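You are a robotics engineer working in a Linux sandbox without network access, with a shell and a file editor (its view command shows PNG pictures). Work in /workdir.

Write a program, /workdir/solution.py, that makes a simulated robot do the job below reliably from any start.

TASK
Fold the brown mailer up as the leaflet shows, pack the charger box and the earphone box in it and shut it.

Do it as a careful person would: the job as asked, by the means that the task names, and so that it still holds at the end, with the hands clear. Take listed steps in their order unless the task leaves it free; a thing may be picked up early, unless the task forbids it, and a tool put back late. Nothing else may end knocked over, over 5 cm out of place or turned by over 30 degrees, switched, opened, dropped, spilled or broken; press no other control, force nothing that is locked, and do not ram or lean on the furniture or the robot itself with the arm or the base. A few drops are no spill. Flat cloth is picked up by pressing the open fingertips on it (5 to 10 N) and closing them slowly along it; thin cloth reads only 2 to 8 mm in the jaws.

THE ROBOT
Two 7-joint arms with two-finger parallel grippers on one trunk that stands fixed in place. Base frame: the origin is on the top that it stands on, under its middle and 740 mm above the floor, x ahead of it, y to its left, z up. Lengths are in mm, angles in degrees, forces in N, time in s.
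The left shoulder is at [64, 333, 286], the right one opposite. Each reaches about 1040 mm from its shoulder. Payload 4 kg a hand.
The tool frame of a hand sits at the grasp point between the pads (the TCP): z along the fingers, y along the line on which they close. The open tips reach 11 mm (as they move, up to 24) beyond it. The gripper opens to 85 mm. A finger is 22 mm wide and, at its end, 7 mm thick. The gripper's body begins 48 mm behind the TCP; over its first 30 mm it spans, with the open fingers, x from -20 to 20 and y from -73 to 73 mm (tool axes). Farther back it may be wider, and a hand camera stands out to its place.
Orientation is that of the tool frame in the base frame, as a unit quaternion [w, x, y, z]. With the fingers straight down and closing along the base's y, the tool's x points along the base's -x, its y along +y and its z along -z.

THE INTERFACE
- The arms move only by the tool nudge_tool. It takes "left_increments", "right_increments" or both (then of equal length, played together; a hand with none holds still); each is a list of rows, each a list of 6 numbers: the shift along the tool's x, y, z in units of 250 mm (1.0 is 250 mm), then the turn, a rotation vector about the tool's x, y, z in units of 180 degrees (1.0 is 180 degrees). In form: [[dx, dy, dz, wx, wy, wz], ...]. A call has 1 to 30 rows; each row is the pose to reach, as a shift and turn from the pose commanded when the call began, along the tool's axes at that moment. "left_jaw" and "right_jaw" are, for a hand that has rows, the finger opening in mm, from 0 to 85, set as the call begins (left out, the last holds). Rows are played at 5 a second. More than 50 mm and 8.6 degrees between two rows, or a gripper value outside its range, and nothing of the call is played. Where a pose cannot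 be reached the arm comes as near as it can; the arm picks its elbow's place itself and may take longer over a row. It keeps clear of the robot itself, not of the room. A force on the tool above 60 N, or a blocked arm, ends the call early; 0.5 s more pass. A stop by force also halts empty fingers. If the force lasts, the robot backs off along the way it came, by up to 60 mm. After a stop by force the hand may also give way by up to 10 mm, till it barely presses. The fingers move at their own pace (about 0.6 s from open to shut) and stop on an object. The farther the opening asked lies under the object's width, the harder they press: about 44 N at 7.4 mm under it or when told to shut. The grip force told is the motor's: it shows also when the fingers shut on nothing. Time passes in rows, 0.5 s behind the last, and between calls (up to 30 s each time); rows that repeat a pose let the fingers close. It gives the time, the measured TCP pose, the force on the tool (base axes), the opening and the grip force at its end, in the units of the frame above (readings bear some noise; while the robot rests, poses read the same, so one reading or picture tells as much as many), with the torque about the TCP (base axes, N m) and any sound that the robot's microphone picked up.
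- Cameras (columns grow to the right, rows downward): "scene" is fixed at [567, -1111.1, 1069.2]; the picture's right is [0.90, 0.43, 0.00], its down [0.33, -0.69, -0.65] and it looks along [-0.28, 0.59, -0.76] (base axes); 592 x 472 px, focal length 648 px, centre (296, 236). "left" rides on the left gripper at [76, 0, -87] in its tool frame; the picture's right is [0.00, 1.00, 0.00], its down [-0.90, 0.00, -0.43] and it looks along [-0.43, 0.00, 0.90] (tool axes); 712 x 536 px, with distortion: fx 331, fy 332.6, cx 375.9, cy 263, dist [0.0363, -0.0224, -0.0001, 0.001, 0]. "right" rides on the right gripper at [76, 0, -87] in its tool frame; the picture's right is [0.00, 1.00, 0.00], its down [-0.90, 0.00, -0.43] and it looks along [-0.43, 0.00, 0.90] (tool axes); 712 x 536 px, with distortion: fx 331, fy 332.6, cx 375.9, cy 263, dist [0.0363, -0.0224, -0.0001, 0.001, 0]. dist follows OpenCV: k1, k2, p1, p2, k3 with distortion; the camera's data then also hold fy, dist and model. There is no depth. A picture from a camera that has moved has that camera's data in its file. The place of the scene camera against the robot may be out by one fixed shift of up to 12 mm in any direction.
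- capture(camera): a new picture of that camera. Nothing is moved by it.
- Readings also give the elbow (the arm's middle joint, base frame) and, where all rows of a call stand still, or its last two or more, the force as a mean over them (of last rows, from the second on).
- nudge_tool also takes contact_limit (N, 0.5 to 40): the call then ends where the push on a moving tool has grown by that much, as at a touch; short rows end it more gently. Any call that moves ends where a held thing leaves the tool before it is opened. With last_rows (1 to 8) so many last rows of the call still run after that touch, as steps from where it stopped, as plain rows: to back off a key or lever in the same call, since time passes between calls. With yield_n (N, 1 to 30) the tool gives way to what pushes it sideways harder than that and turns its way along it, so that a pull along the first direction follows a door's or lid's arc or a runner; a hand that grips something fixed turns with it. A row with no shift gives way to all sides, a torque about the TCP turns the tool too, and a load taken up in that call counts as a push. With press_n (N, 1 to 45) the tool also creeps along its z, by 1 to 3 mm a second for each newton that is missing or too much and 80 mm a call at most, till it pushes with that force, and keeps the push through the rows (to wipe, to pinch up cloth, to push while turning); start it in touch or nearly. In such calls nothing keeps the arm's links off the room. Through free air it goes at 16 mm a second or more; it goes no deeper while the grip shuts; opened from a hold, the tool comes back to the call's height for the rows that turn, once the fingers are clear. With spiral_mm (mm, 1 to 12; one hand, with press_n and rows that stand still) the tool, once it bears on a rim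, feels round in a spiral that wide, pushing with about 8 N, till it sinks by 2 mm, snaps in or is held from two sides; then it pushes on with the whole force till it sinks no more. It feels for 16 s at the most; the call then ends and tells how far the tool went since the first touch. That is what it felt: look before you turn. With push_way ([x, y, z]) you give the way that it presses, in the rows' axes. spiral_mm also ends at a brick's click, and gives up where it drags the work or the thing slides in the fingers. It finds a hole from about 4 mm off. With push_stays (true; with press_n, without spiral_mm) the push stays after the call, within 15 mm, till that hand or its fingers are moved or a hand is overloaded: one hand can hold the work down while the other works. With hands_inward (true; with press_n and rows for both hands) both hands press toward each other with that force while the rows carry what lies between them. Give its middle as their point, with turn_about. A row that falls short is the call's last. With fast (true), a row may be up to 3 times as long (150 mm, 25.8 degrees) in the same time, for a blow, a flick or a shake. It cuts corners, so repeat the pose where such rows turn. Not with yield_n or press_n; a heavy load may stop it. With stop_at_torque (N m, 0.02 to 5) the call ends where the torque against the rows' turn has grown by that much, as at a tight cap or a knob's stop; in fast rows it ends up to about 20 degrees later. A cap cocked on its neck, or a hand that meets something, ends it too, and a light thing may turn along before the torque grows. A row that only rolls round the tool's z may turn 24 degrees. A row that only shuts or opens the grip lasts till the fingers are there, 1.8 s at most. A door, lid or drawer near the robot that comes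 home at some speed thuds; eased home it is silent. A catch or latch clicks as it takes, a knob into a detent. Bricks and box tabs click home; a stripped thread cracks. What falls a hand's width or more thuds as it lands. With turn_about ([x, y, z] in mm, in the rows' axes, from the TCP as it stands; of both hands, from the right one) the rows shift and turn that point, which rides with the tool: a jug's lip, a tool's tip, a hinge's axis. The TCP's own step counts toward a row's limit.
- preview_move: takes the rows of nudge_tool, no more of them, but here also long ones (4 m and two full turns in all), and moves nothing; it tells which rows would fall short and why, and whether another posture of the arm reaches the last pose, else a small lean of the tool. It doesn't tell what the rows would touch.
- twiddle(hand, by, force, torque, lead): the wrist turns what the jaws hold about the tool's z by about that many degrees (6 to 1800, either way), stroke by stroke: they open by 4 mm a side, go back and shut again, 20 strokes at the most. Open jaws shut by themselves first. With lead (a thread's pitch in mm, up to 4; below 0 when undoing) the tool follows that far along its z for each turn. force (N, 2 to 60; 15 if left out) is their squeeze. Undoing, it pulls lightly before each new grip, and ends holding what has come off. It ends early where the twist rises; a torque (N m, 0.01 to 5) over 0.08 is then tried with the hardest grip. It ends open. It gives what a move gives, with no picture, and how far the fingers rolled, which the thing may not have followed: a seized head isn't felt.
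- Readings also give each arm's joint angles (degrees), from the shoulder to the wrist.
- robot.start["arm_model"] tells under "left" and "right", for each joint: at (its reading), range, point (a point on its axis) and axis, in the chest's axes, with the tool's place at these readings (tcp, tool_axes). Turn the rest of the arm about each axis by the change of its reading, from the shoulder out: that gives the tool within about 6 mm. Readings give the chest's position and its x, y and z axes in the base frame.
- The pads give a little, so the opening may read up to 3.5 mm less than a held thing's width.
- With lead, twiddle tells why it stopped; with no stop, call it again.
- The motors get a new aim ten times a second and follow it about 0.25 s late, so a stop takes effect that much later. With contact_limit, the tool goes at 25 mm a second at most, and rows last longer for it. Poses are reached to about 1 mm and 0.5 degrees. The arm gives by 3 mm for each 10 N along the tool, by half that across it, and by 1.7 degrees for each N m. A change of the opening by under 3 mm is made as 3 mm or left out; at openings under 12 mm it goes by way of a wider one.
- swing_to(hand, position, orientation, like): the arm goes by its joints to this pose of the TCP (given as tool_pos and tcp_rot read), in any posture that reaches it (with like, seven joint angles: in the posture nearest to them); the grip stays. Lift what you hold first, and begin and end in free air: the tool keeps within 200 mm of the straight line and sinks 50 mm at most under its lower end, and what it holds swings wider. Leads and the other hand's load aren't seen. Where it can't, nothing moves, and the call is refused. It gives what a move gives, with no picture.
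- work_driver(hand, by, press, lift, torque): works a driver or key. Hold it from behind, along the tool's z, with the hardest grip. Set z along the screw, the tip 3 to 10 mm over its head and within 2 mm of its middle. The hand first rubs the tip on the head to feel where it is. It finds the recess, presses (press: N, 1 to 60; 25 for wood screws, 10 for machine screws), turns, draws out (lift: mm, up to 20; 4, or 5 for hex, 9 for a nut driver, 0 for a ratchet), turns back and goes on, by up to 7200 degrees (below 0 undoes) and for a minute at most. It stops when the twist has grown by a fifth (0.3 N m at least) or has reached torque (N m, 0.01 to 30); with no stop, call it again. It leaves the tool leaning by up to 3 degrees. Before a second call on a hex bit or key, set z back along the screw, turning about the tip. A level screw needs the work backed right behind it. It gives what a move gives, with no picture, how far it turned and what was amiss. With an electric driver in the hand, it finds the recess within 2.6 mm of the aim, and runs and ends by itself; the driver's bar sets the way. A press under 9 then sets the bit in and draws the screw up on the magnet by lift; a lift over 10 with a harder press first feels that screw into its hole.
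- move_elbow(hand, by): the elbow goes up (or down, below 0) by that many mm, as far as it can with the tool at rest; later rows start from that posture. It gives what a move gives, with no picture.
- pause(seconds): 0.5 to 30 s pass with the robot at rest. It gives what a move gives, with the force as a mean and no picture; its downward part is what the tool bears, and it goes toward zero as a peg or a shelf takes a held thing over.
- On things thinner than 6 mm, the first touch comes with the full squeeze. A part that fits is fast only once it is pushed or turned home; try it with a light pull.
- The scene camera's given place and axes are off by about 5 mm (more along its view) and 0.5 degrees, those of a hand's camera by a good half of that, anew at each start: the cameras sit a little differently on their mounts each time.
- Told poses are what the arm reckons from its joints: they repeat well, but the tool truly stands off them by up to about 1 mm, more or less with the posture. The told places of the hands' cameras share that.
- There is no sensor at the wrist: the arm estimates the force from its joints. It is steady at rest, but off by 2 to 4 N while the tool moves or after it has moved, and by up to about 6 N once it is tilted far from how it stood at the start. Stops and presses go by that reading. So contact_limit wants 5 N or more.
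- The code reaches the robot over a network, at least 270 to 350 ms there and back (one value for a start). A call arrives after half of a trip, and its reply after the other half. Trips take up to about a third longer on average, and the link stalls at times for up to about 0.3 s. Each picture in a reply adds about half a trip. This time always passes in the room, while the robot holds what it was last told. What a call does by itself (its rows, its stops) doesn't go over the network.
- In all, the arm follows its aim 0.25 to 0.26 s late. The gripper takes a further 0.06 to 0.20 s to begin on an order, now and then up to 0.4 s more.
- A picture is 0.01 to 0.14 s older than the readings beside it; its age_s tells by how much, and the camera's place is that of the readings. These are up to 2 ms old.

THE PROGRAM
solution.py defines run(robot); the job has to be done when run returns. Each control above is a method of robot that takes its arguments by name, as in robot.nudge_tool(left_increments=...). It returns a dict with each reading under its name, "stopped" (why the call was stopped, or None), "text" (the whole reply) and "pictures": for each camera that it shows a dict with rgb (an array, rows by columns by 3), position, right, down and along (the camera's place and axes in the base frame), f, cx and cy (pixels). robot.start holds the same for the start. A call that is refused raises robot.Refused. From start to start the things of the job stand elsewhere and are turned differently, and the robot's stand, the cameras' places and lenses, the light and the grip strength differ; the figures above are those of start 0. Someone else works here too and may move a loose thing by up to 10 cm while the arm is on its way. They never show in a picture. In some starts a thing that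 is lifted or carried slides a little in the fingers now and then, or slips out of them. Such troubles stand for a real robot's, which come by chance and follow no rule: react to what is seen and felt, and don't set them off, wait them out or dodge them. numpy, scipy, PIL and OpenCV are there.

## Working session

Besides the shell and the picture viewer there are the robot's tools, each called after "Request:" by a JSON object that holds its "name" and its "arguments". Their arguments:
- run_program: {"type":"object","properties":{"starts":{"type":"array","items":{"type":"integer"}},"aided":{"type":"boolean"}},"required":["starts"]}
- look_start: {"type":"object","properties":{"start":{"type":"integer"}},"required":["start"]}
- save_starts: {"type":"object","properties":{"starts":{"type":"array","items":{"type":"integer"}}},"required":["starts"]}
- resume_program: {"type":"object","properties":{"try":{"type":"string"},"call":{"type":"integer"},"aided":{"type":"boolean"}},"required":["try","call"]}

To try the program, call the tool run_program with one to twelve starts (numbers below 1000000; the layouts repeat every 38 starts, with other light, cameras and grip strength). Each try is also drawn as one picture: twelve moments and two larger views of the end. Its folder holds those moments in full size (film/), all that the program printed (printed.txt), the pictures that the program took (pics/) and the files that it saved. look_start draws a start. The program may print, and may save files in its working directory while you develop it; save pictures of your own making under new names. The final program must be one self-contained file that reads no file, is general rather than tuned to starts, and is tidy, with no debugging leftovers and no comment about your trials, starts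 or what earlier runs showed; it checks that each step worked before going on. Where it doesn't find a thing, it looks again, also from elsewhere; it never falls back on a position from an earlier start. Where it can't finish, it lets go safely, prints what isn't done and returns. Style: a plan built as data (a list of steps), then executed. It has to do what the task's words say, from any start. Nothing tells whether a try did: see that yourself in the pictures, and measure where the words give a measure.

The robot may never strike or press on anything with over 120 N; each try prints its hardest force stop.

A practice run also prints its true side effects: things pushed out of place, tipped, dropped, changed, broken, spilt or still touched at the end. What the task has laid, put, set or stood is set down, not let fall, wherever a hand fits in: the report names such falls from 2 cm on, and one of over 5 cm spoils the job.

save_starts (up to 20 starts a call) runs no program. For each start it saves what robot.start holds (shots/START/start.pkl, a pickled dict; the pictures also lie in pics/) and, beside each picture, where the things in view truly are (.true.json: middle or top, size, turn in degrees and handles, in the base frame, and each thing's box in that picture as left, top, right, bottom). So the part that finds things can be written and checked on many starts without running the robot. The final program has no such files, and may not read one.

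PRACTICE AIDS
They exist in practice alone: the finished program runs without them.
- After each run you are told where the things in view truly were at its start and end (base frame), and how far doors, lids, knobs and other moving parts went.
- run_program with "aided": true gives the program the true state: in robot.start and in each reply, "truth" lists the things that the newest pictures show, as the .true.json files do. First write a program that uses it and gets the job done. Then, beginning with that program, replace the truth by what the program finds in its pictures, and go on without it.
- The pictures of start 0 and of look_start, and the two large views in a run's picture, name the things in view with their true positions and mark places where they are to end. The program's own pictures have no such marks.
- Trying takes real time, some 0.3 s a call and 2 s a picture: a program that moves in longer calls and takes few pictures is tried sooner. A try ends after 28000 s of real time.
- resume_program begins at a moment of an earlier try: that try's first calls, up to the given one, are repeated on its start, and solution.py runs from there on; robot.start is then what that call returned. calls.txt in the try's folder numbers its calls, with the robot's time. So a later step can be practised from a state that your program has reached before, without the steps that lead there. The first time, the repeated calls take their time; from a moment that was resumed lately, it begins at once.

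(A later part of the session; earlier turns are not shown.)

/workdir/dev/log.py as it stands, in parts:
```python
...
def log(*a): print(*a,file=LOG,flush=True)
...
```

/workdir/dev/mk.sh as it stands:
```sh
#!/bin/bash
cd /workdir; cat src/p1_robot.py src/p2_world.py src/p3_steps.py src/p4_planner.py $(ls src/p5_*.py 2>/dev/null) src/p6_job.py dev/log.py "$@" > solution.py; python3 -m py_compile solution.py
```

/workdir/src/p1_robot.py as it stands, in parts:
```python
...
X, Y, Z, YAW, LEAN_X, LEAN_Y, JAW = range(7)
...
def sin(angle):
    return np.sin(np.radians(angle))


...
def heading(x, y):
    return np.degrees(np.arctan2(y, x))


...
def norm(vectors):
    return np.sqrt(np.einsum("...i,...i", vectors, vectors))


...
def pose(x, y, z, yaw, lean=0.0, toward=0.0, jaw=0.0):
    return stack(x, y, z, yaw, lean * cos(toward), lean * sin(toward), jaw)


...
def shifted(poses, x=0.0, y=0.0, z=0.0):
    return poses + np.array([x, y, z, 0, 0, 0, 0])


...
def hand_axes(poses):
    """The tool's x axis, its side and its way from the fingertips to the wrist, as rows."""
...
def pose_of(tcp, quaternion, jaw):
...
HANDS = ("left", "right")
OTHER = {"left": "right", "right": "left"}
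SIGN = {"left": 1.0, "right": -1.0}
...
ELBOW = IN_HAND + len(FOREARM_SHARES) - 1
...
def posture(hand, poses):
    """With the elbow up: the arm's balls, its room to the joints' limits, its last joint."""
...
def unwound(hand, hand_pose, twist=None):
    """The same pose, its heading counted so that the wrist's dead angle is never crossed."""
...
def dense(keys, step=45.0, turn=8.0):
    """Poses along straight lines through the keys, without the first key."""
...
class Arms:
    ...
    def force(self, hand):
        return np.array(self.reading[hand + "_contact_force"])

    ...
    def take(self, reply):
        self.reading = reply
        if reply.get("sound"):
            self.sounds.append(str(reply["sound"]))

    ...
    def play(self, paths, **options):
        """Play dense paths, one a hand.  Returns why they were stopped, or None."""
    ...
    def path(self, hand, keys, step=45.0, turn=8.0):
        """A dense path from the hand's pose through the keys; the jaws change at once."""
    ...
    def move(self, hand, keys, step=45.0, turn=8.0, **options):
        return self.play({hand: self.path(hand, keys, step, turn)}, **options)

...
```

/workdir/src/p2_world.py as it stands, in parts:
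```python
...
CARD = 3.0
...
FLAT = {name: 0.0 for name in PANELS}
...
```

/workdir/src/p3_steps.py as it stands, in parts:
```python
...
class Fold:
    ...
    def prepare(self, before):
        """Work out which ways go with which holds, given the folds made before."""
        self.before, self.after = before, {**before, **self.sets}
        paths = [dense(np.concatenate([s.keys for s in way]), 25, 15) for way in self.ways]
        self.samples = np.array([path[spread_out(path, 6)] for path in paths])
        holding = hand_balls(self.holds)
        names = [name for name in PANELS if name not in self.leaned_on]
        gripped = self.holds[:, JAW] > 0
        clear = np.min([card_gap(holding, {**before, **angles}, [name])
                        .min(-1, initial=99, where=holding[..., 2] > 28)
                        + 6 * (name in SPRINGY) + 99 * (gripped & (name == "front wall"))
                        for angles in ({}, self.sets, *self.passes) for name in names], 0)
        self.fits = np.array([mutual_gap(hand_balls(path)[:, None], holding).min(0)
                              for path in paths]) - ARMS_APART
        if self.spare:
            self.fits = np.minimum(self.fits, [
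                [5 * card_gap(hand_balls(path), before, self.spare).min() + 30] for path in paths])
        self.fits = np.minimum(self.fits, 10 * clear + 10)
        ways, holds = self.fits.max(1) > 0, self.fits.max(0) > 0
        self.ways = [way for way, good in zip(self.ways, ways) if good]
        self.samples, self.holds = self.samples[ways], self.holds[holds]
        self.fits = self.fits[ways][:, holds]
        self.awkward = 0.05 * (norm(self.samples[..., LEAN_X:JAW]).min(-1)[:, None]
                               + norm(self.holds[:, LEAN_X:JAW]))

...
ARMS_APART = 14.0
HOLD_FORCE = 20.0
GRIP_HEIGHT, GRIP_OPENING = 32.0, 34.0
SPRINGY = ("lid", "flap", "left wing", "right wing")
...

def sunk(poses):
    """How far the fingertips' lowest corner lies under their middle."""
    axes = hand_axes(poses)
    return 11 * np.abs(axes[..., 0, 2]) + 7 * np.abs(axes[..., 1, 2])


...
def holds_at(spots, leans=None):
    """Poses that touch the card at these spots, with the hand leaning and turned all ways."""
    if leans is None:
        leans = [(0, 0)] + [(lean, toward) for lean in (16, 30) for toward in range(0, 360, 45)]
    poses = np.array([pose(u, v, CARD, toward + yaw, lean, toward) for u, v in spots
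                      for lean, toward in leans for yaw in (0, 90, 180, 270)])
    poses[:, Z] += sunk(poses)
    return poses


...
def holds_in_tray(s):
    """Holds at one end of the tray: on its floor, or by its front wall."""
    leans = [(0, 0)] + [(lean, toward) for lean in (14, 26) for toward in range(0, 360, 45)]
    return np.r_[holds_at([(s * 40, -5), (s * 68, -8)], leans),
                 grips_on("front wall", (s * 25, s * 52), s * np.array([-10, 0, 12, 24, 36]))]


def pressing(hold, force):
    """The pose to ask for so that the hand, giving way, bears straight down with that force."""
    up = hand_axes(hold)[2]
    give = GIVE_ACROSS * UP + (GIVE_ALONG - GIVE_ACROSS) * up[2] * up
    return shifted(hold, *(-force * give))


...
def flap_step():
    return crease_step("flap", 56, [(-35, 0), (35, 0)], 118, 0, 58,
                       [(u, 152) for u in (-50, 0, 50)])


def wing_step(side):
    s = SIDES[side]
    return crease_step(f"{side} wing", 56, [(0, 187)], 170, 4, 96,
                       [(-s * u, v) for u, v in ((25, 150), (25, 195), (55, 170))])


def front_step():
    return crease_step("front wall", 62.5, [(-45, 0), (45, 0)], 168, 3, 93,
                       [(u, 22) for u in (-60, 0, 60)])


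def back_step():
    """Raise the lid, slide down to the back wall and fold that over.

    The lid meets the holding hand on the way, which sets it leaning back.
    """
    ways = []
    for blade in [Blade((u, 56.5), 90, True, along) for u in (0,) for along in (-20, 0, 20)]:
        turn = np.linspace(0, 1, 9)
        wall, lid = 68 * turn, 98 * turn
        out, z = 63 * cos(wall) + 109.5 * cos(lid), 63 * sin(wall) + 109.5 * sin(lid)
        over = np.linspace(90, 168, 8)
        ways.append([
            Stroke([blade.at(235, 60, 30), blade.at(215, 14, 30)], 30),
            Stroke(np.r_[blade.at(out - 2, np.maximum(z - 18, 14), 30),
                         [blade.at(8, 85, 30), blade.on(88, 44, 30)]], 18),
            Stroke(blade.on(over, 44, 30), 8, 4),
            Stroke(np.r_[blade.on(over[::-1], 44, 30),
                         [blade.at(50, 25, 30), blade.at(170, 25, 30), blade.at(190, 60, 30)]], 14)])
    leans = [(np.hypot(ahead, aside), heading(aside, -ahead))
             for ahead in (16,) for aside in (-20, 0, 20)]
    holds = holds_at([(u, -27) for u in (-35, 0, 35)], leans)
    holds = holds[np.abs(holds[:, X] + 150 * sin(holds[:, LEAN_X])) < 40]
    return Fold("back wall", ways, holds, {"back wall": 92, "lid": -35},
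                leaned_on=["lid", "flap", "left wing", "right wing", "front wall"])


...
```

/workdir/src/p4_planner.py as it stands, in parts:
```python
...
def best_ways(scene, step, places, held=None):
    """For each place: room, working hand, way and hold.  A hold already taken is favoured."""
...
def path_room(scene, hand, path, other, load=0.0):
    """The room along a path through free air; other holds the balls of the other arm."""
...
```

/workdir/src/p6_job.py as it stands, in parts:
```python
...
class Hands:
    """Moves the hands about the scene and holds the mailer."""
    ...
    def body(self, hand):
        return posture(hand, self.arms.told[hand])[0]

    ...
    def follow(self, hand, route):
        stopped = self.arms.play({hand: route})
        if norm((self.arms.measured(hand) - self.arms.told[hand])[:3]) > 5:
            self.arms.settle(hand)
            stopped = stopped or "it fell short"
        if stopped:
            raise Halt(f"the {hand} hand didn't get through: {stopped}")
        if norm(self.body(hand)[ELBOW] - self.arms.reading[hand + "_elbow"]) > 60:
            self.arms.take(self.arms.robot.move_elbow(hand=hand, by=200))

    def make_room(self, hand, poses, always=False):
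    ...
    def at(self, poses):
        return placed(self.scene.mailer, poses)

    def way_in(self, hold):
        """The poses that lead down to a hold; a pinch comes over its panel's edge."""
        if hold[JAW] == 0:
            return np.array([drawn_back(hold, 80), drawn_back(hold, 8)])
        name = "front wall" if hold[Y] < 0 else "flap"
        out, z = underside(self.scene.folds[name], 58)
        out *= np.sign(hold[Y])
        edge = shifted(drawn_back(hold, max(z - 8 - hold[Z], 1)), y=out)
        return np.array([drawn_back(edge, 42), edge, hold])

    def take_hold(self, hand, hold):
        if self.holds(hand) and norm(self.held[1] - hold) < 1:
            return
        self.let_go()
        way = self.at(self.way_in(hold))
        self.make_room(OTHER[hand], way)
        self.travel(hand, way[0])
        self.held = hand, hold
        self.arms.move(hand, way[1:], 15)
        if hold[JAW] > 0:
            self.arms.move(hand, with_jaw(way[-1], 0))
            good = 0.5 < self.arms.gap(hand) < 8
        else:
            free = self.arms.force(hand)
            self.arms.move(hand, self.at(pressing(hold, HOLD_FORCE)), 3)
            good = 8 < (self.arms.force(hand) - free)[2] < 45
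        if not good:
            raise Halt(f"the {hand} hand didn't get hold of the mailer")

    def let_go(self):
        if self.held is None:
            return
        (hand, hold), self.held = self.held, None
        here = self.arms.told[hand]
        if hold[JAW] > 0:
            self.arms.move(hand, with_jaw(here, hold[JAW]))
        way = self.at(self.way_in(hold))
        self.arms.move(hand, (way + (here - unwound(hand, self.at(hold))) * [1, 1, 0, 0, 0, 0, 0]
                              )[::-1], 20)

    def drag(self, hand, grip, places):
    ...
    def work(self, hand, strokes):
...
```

View /workdir/runs/013_start24/film.png

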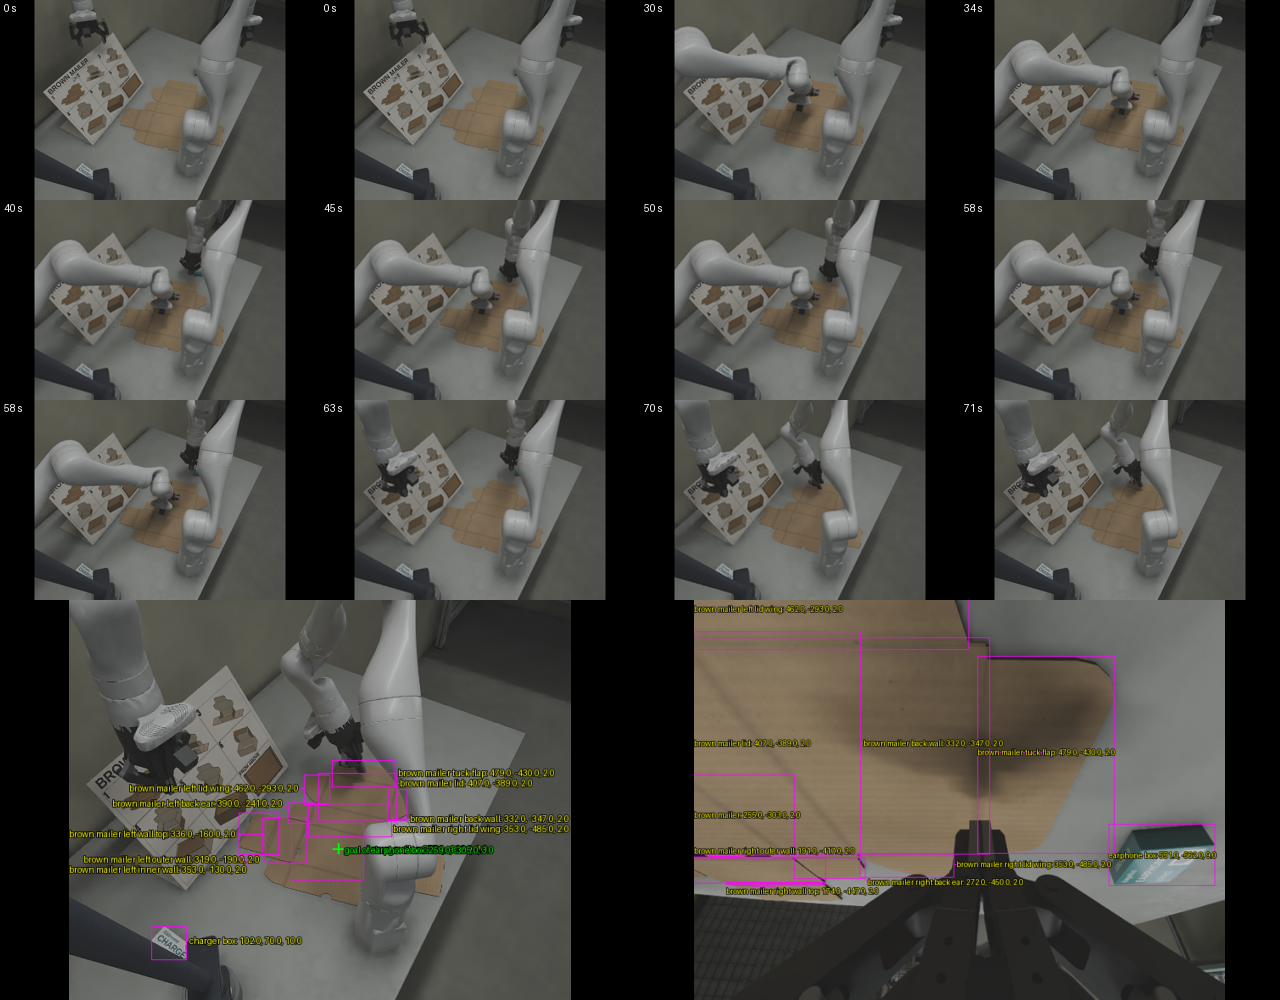

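```bash
cd /workdir; python3 - <<'E'
p='/workdir/src/p3_steps.py'; s=open(p).read()
s=s.replace('''        gripped = self.holds[:, JAW] > 0
''','''        gripped = pinches(self.holds)
''')
s=s.replace('''HOLD_FORCE = 20.0
''','''HOLD_FORCE, HOLD_OPENING = 28.0, 44.0
''')
s=s.replace('''def sunk(poses):
    """How far the fingertips' lowest corner lies under their middle."""
    axes = hand_axes(poses)
    return 11 * np.abs(axes[..., 0, 2]) + 7 * np.abs(axes[..., 1, 2])
''','''def pinches(holds):
    return holds[..., Z] > GRIP_HEIGHT / 2
''')
s=s.replace('''    """Poses that touch the card at these spots, with the hand leaning and turned all ways."""
    if leans is None:
        leans = [(0, 0)] + [(lean, toward) for lean in (16, 30) for toward in range(0, 360, 45)]
    poses = np.array([pose(u, v, CARD, toward + yaw, lean, toward) for u, v in spots
                      for lean, toward in leans for yaw in (0, 90, 180, 270)])
    poses[:, Z] += sunk(poses)
    return poses
''','''    """Poses that set both parted fingertips on the card, with the hand leaning all ways."""
    leans = leans or [(lean, toward) for lean in (0, 16, 30)
                      for toward in range(0, 360 if lean else 180, 30)]
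    return np.array([pose(u, v, 8 * sin(lean) - 1, toward + yaw, lean, toward, HOLD_OPENING)
                     for u, v in spots for lean, toward in leans for yaw in (0, 180)])
''')
s=s.replace('''    leans = [(0, 0)] + [(lean, toward) for lean in (14, 26) for toward in range(0, 360, 45)]
    return np.r_[holds_at([(s * 40, -5), (s * 68, -8)], leans),''','''    return np.r_[holds_at([(s * 30, -5), (s * 60, -5)]),''')
s=s.replace('''[(u, 152) for u in (-50, 0, 50)])''','''[(u, 152) for u in (-35, 0, 35)])''')
s=s.replace("((25, 150), (25, 195), (55, 170))","((25, 160), (25, 190), (55, 175))")
s=s.replace("[(u, 22) for u in (-60, 0, 60)]","[(u, 25) for u in (-40, 0, 40)]")
s=s.replace('''    leans = [(np.hypot(ahead, aside), heading(aside, -ahead))
             for ahead in (16,) for aside in (-20, 0, 20)]
    holds = holds_at([(u, -27) for u in (-35, 0, 35)], leans)
    holds = holds[np.abs(holds[:, X] + 150 * sin(holds[:, LEAN_X])) < 40]
''','''    holds = holds_at([(u, -27) for u in (-20, 0, 20)], [(16, -90), (18, -110), (18, -70)])
''')
open(p,'w').write(s)
p='/workdir/src/p6_job.py'; s=open(p).read()
s=s.replace("if hold[JAW] == 0:","if not pinches(hold):").replace("if hold[JAW] > 0:","if pinches(hold):")
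s=s.replace('''            free = self.arms.force(hand)
            self.arms.move(hand, self.at(pressing(hold, HOLD_FORCE)), 3)
            good = 8 < (self.arms.force(hand) - free)[2] < 45
''','''            free, asked, borne = self.arms.force(hand), 0.0, 0.0
            for _ in range(3):
                asked += HOLD_FORCE - borne
                self.arms.move(hand, self.at(pressing(hold, asked)), 3)
                borne = (self.arms.force(hand) - free)[2]
                good = abs(borne - HOLD_FORCE) < 5
                if good or borne < 5:
                    break
''')
s=s.replace('''        self.arms.move(hand, (way + (here - unwound(hand, self.at(hold))) * [1, 1, 0, 0, 0, 0, 0]
                              )[::-1], 20)
''','''        for _ in range(2):
            if not self.arms.move(hand, way[::-1], 20):
                break
''')
open(p,'w').write(s)
E
cat > dev/fake.py <<'E'
import sys,time
for f in ('p1_robot','p2_world','p3_steps','p4_planner','p6_job'): exec(open(f'/workdir/src/{f}.py').read())
np.set_printoptions(precision=1,suppress=True,linewidth=200)
import pickle
class Fake:
    class Refused(Exception): pass
    def __init__(s,k):
        s.start=pickle.load(open(f'/workdir/shots/{k}/start.pkl','rb')); s.state={k:v for k,v in s.start.items() if k!='pictures'}; s.n=0; s.rows=0
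        s.state['stopped']=None
    def nudge_tool(s,**k):
        s.n+=1; st=s.state=dict(s.state)
        for h in HANDS:
            if h+'_increments' in k:
                rows=np.array(k[h+'_increments']); R=Rotation.from_quat(np.roll(st[h+'_tcp_rot'],-1)); s.rows+=len(rows)
                d=np.diff(np.r_[np.zeros((1,6)),rows],axis=0); assert norm(d[:,:3]).max()*250<50, d
                rr=Rotation.from_rotvec(np.r_[np.zeros((1,3)),rows[:,3:]]*np.pi); assert np.degrees((rr[:-1].inv()*rr[1:]).magnitude()).max()<8.6
                st[h+'_tool_pos']=st[h+'_tool_pos']+R.apply(rows[-1,:3]*250)
                st[h+'_tcp_rot']=np.roll((R*rr[-1]).as_quat(),1)
                if h+'_jaw' in k: st[h+'_finger_gap']=max(k[h+'_jaw'],2)
                p=pose_of(st[h+'_tool_pos'],st[h+'_tcp_rot'],0); b,_,j7=posture(h,p)
                st[h+'_elbow']=b[ELBOW]; st[h+'_joint angles']=[0]*6+[SIGN[h]*j7]
                st[h+'_contact_force']=[0,0,HOLD_FORCE*(p[Z]<-3)]
        return st
    def pause(s,**k): return s.state
    def move_elbow(s,**k): return s.state
E
cat > /tmp/t4.py <<'E'
exec(open('/workdir/dev/fake.py').read())
J=Hands(Fake(6)); sc=J.scene
sc.table,sc.leaflet,sc.mailer=np.array([10,100,90.]),np.array([-250,150,90.]),np.array([224,64,57.])
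sc.boxes={'charger box':np.array([18,-229,14.]),'earphone box':np.array([182,334,122.])}
s=front_step(); s.prepare(FLAT); b=best_ways(sc,s,sc.mailer[None])[0]; print(b,len(s.holds),len(s.ways))
hand=HANDS[int(b[1])]; way=s.ways[int(b[2])]; hold=s.holds[int(b[3])]
print(J.arms.told, hold)
J.take_hold(OTHER[hand],hold); print(J.arms.told)
g=unwound(hand,J.at(way[0].keys[0])); print(g)
st=J.arms.told[hand]
print(path_room(sc,hand,np.r_[st[None],dense([st,g],22,8)],J.body(OTHER[hand])))
J.work(hand,way)
E
python3 /tmp/t4.py
```

```text
[31.9  0.  14.  12. ] 77 22
{'left': array([432. , 329.1, 235.3, 179.9,  -0.1,   0. ,  85. ]), 'right': array([375.9,  -6.9, 304.4, 180. ,  -0. ,  -0. ,  85. ])} [-40.   25.    1.2  90.    0.   16.   44. ]
{'left': array([432. , 329.1, 235.3, 179.9,  -0.1,   0. ,  85. ]), 'right': array([178.1,  46.1,  -8.3, 147. , -13.4,   8.7,  44. ])}
[365.1  26.   45.  -33.    0.    0.    0. ]
[-15.  -99.    3.4  12.5  21.6  30.8  39.9  49.   58.1  67.2  76.3  85.5  94.6 103.8 113.  112.7 111.1 105.   97.4  90.4  83.3  76.3  69.2  62.2  55.3  48.9  42.9  37.4]Traceback (most recent call last):
  File "/tmp/t4.py", line 12, in <module>
    J.work(hand,way)
    ~~~~~~^^^^^^^^^^
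  File "<string>", line 119, in work
  File "<string>", line 57, in travel
Halt: there is no clear way for the left hand
```

```bash
cd /workdir; python3 - <<'E'
p='/workdir/dev/a1.py'; s=open(p).read()
s=s.replace("    k=6 if","""    a=J.arms
    a.play({h:a.path(h,[shifted(a.told[h],z=390-a.told[h][Z]),pose(330,170*SIGN[h],400,-90*SIGN[h],0,0,85)]) for h in HANDS})
    k=6 if""")
open(p,'w').write(s)
p='/workdir/src/p6_job.py'; s=open(p).read()
s=s.replace("""> 60:
            self.arms.take(""","""> 60:
            log('elbow',self.body(hand)[ELBOW],self.arms.reading[hand + "_elbow"],self.arms.reading[hand + "_joint angles"])
            self.arms.take(""").replace("by=200))","""by=200))
            log('elbow',self.body(hand)[ELBOW],self.arms.reading[hand + "_elbow"],self.arms.reading[hand + "_joint angles"])""")
open(p,'w').write(s)
E
dev/mk.sh dev/a1.py; python3 -c "
import pickle
d=pickle.load(open('shots/6/start.pkl','rb')); print(d['arm_model']['left'])"
```

```text
{'at': [56.86, 25.82, 81.09, 104.25, -26.75, 73.25, -148.42], 'range': [[-175.0, 175.0], [-126.0, 126.0], [-175.0, 175.0], [2.0, 145.0], [-175.0, 175.0], [-117.0, 117.0], [-175.0, 175.0]], 'point': [[60.0, 330.0, -128.3], [64.5, 332.9, 0.0], [119.9, 259.7, 189.4], [172.3, 177.7, 376.0], [344.9, 276.6, 313.5], [431.5, 329.4, 283.1], [431.9, 329.3, 115.6]], 'axis': [[0.0, 0.0, -1.0], [0.8374, 0.5467, 0.0], [0.2381, -0.3647, 0.9001], [-0.3565, 0.8293, 0.4303], [0.8171, 0.5001, -0.2869], [-0.5223, 0.8528, -0.001], [0.0016, -0.0001, -1.0]], 'slides': [False, False, False, False, False, False, False], 'tcp': [432.1, 329.3, -26.4], 'tool_axes': [[-1.0, 0.0017, -0.0016], [0.0017, 1.0, -0.0001], [0.0016, -0.0001, -1.0]]}
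```

Request:
{"name": "run_program", "arguments": {"starts": [6,24], "aided": true}}

```text
start 6: the program ran to its end; ended at 92 s after 24 calls; force stops 0; side effects: none; picture: runs/014_start6/film.png
truly, at the start (base frame, mm): brown mailer middle [224.0, 64.0, 2.0], turned 57.0 degrees; charger box middle [18.0, -229.0, 10.0], turned 14.0 degrees; brown mailer inside top [221.0, 67.0, 3.0], turned 57.0 degrees; earphone box middle [182.0, 334.0, 9.0], turned 122.0 degrees; brown mailer right inner wall middle [332.0, 231.0, 2.0], turned to 0.0 degrees (shut 90.0, open 0.0); brown mailer right wall top middle [314.0, 203.0, 2.0], turned to 0.0 degrees (shut 90.0, open 0.0); brown mailer right outer wall middle [295.0, 173.0, 2.0], turned to -0.0 degrees (shut 90.0, open 0.0); brown mailer front wall middle [297.0, 17.0, 2.0], turned to 0.0 degrees (shut 90.0, open 0.0); brown mailer right front ear middle [362.0, 118.0, 2.0], turned to -0.0 degrees (shut 90.0, open 0.0); brown mailer right back ear middle [216.0, 212.0, 2.0], turned to 0.0 degrees (shut 90.0, open 0.0); brown mailer left front ear middle [231.0, -83.0, 2.0], turned to -0.0 degrees (shut 90.0, open 0.0); brown mailer left outer wall middle [153.0, -45.0, 2.0], turned to -0.0 degrees (shut 90.0, open 0.0); brown mailer right lid wing middle [137.0, 252.0, 2.0], turned to 0.0 degrees (shut 90.0, open 0.0); brown mailer left wall top middle [134.0, -74.0, 2.0], turned to 0.0 degrees (shut 90.0, open 0.0); brown mailer back wall middle [150.0, 112.0, 2.0], turned to -0.0 degrees (shut 90.0, open 0.0); brown mailer left inner wall middle [115.0, -103.0, 2.0], turned to 0.0 degrees (shut 90.0, open 0.0)
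truly, at the end (base frame, mm): brown mailer middle [223.0, 66.0, 2.0], turned 58.0 degrees; charger box middle [18.0, -229.0, 10.0], turned 14.0 degrees; brown mailer inside top [220.0, 68.0, 3.0], turned 58.0 degrees; brown mailer front wall middle [297.0, 19.0, 2.0], turned to 0.6 degrees (shut 90.0, open 0.0); brown mailer right front ear middle [360.0, 121.0, 2.0], turned to -0.0 degrees (shut 90.0, open 0.0); brown mailer right outer wall middle [293.0, 175.0, 2.0], turned to 0.1 degrees (shut 90.0, open 0.0); brown mailer left front ear middle [232.0, -82.0, 2.0], turned to 0.0 degrees (shut 90.0, open 0.0); brown mailer back wall middle [149.0, 113.0, 2.0], turned to 0.0 degrees (shut 90.0, open 0.0); brown mailer left outer wall middle [153.0, -44.0, 2.0], turned to 0.0 degrees (shut 90.0, open 0.0); brown mailer right wall top middle [311.0, 205.0, 2.0], turned to -0.0 degrees (shut 90.0, open 0.0); brown mailer left wall top middle [135.0, -73.0, 2.0], turned to -0.0 degrees (shut 90.0, open 0.0); brown mailer left back ear middle [85.0, 11.0, 2.0], turned to 0.0 degrees (shut 90.0, open 0.0); brown mailer right inner wall middle [330.0, 234.0, 2.0], turned to -0.0 degrees (shut 90.0, open 0.0); brown mailer left inner wall middle [116.0, -102.0, 2.0], turned to -0.0 degrees (shut 90.0, open 0.0); brown mailer lid middle [76.0, 159.0, 2.0], turned to -0.0 degrees (shut 90.0, open 0.0); brown mailer right lid wing middle [134.0, 253.0, 2.0], turned to -0.0 degrees (shut 90.0, open 0.0)
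truly, parts that move: brown mailer right inner wall turns from 90 (shut) to 0 (open) degrees: 0 at the start, 0 to 0 on the way, -0 at the end; brown mailer right wall top turns from 90 (shut) to 0 (open) degrees: 0 at the start, 0 to 0 on the way, -0 at the end; brown mailer right outer wall turns from 90 (shut) to 0 (open) degrees: -0 at the start, -0 to 0.1 on the way, 0.1 at the end; brown mailer front wall turns from 90 (shut) to 0 (open) degrees: 0 at the start, 0 to 0.6 on the way, 0.6 at the end; brown mailer right front ear turns from 90 (shut) to 0 (open) degrees: -0 at the start, -0 to -0 on the way, -0 at the end; brown mailer right back ear turns from 90 (shut) to 0 (open) degrees: 0 at the start, 0 to 0 on the way, 0 at the end; brown mailer left front ear turns from 90 (shut) to 0 (open) degrees: -0 at the start, -0 to -0 on the way, 0 at the end; brown mailer left outer wall turns from 90 (shut) to 0 (open) degrees: -0 at the start, -0 to -0 on the way, 0 at the end
HALT flap the right hand didn't get hold of the mailer

start 24: the program ran to its end; ended at 38 s after 4 calls; force stops 0; side effects: none; picture: runs/014_start24/film.png
truly, at the start (base frame, mm): brown mailer middle [256.0, -310.0, 2.0], turned -117.0 degrees; charger box middle [102.0, 70.0, 10.0], turned -137.0 degrees; brown mailer inside top [260.0, -311.0, 3.0], turned -117.0 degrees; earphone box middle [551.0, -562.0, 9.0], turned 72.0 degrees; mailer leaflet middle [455.0, -26.0, 133.0], turned -42.0 degrees; brown mailer right lid wing middle [362.0, -487.0, 2.0], turned to 0.0 degrees (shut 90.0, open 0.0); brown mailer tuck flap middle [485.0, -426.0, 2.0], turned to -0.0 degrees (shut 90.0, open 0.0); brown mailer right back ear middle [279.0, -456.0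, 2.0], turned to 0.0 degrees (shut 90.0, open 0.0); brown mailer lid middle [412.0, -389.0, 2.0], turned to -0.0 degrees (shut 90.0, open 0.0); brown mailer left inner wall middle [346.0, -132.0, 2.0], turned to 0.0 degrees (shut 90.0, open 0.0); brown mailer back wall middle [335.0, -350.0, 2.0], turned to -0.0 degrees (shut 90.0, open 0.0); brown mailer left wall top middle [331.0, -163.0, 2.0], turned to 0.0 degrees (shut 90.0, open 0.0); brown mailer right inner wall middle [166.0, -487.0, 2.0], turned to 0.0 degrees (shut 90.0, open 0.0); brown mailer right wall top middle [181.0, -457.0, 2.0], turned to 0.0 degrees (shut 90.0, open 0.0); brown mailer left back ear middle [388.0, -242.0, 2.0], turned to 0.0 degrees (shut 90.0, open 0.0); brown mailer right outer wall middle [197.0, -426.0, 2.0], turned to -0.0 degrees (shut 90.0, open 0.0)
truly, at the end (base frame, mm): brown mailer middle [256.0, -310.0, 2.0], turned -117.0 degrees; charger box middle [102.0, 70.0, 10.0], turned -137.0 degrees; brown mailer inside top [260.0, -311.0, 3.0], turned -117.0 degrees; earphone box middle [551.0, -562.0, 9.0], turned 72.0 degrees; mailer leaflet middle [455.0, -26.0, 133.0], turned -42.0 degrees; brown mailer tuck flap middle [485.0, -426.0, 2.0], turned to -0.0 degrees (shut 90.0, open 0.0); brown mailer right lid wing middle [362.0, -487.0, 2.0], turned to 0.0 degrees (shut 90.0, open 0.0); brown mailer lid middle [412.0, -389.0, 2.0], turned to -0.0 degrees (shut 90.0, open 0.0); brown mailer right back ear middle [279.0, -456.0, 2.0], turned to 0.0 degrees (shut 90.0, open 0.0); brown mailer left inner wall middle [346.0, -132.0, 2.0], turned to 0.0 degrees (shut 90.0, open 0.0)
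truly, parts that move: brown mailer right lid wing turns from 90 (shut) to 0 (open) degrees: 0 at the start, 0 to 0 on the way, 0 at the end; brown mailer tuck flap turns from 90 (shut) to 0 (open) degrees: -0 at the start, -0 to -0 on the way, -0 at the end; brown mailer right back ear turns from 90 (shut) to 0 (open) degrees: 0 at the start, 0 to 0 on the way, 0 at the end; brown mailer lid turns from 90 (shut) to 0 (open) degrees: -0 at the start, -0 to -0 on the way, -0 at the end; brown mailer left inner wall turns from 90 (shut) to 0 (open) degrees: 0 at the start, 0 to 0 on the way, 0 at the end; brown mailer back wall turns from 90 (shut) to 0 (open) degrees: -0 at the start, -0 to -0 on the way, -0 at the end; brown mailer left wall top turns from 90 (shut) to 0 (open) degrees: 0 at the start, 0 to 0 on the way, 0 at the end; brown mailer right inner wall turns from 90 (shut) to 0 (open) degrees: 0 at the start, 0 to 0 on the way, 0 at the end
HALT flap the right hand didn't get through: it fell short
```

```bash
cd /workdir; cat runs/014_start6/log.txt runs/014_start24/log.txt | cut -c1-200
```

```text
  #2 5s nudge L18 g85.1R18 g85.1 l[0 3 -1] r[0 0 0] M224,64,2 y57 t0  
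  #3 9s nudge L18 g85.1R18 g85.1 l[0 1 -1] r[0 0 0] M224,64,2 y57 t0  
  #4 15s nudge L21 g85.1R21 g85.1 l[1 3 0] r[0 0 0] M224,64,2 y57 t0  
== front wall
 room 31.907984192494947 left hold [-40.   25.    1.2  90.    0.   16.   44. ] way [  45. -139.    0.  -90.    0.    0.    0.]
  #5 48s nudge R10 g44.4 l[0 3 0] r[0 -1 0] M224,64,2 y57 t0  
  #6 50s nudge R5 g44.4 l[0 3 0] r[-1 0 1] M224,64,2 y57 t0  
  #7 52s nudge R6 g45.5 l[0 3 0] r[0 -6 26] M224,64,2 y57 t0  
 work
  #9 55s nudge L9 g0.0 l[0 2 -1] r[0 -6 26] M224,64,2 y57 t0  
elbow [231.2 159.4 630.7] [281.9, 206.0, 622.0] [30.5, 37.4, -20.8, 107.2, 19.6, 39.3, -29.8]
  #10 57s move_  l[0 1 -1] r[0 -6 26] M224,64,2 y57 t0   left hand out of reach, approached as far as the arm can: row 1
elbow [231.2 159.4 630.7] [264.1, 191.0, 626.8] [35.6, 36.1, -13.1, 107.6, 12.4, 37.8, -23.0]
  #11 58s nudge L3 g0.0 l[0 1 -2] r[0 -6 26] M224,64,2 y57 t0  
  #12 60s nudge L7 g0.0 l[4 -1 0] r[0 -5 26] M223,65,2 y57 t0  
  #13 63s nudge L8 g0.0 l[0 1 -1] r[0 -5 26] M223,66,2 y58 t0  
  #14 65s nudge L9 g0.0 l[3 1 0] r[0 -5 26] M223,66,2 y58 t0  
  #15 69s nudge L16 g0.0 l[-1 2 0] r[0 -5 26] M223,66,2 y58 t0  
  #16 73s pause  l[-1 1 0] r[0 -5 26] M223,66,2 y58 t0  
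  #17 76s nudge L12 g0.0 l[0 0 -2] r[0 -5 25] M223,66,2 y58 t0  
== flap
 drag right [  0.  -56.5  32.    0.   26.    0.   34. ] [240. 200. -30.]
  #19 79s nudge R5 g44.4 l[0 0 -1] r[-1 -1 0] M223,66,2 y58 t0 stopped in row 3 (right hand): the held thing left the tool; the commanded pose is now the measured one 
  #20 81s nudge R6 g44.4 l[0 0 -1] r[0 -1 0] M223,66,2 y58 t0  
  #21 85s nudge L11 g0.0 l[0 0 -1] r[0 -1 0] M223,66,2 y58 t0  
  #22 88s nudge R14 g34.3 l[0 0 -1] r[0 0 0] M223,66,2 y58 t0  
  #23 90s nudge R5 g34.3 l[0 0 -1] r[-1 0 0] M223,66,2 y58 t0  
  #24 92s nudge R1 g0.0 l[0 0 -1] r[-1 0 0] M223,66,2 y58 t0  
HALT the right hand didn't get hold of the mailer
  #2 2s nudge L21 g85.1R21 g85.1 l[-1 0 0] r[0 0 -2] M256,-310,2 y-117 t0   left hand out of reach, approached as far as the arm can: row 3 (row 3: joint 6 at its end (1 is at the shoulder); short by 
  #3 6s nudge L17 g85.1R17 g85.1 l[-1 0 0] r[0 0 0] M256,-310,2 y-117 t0   right hand out of reach, approached as far as the arm can: row 13 (row 13: joint 6 at its end (1 is at the shoulder); short b
== flap
 room 6.694819508556975 right hold [-35. 152.   3. 210. -26. -15.  44.] way [ 35.  304.9   0.   90.    0.    0.    0. ]
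  #4 38s nudge R4 g85.1 l[-1 0 0] r[0 -1 -1] M256,-310,2 y-117 t0  
HALT the right hand didn't get through: it fell short
```

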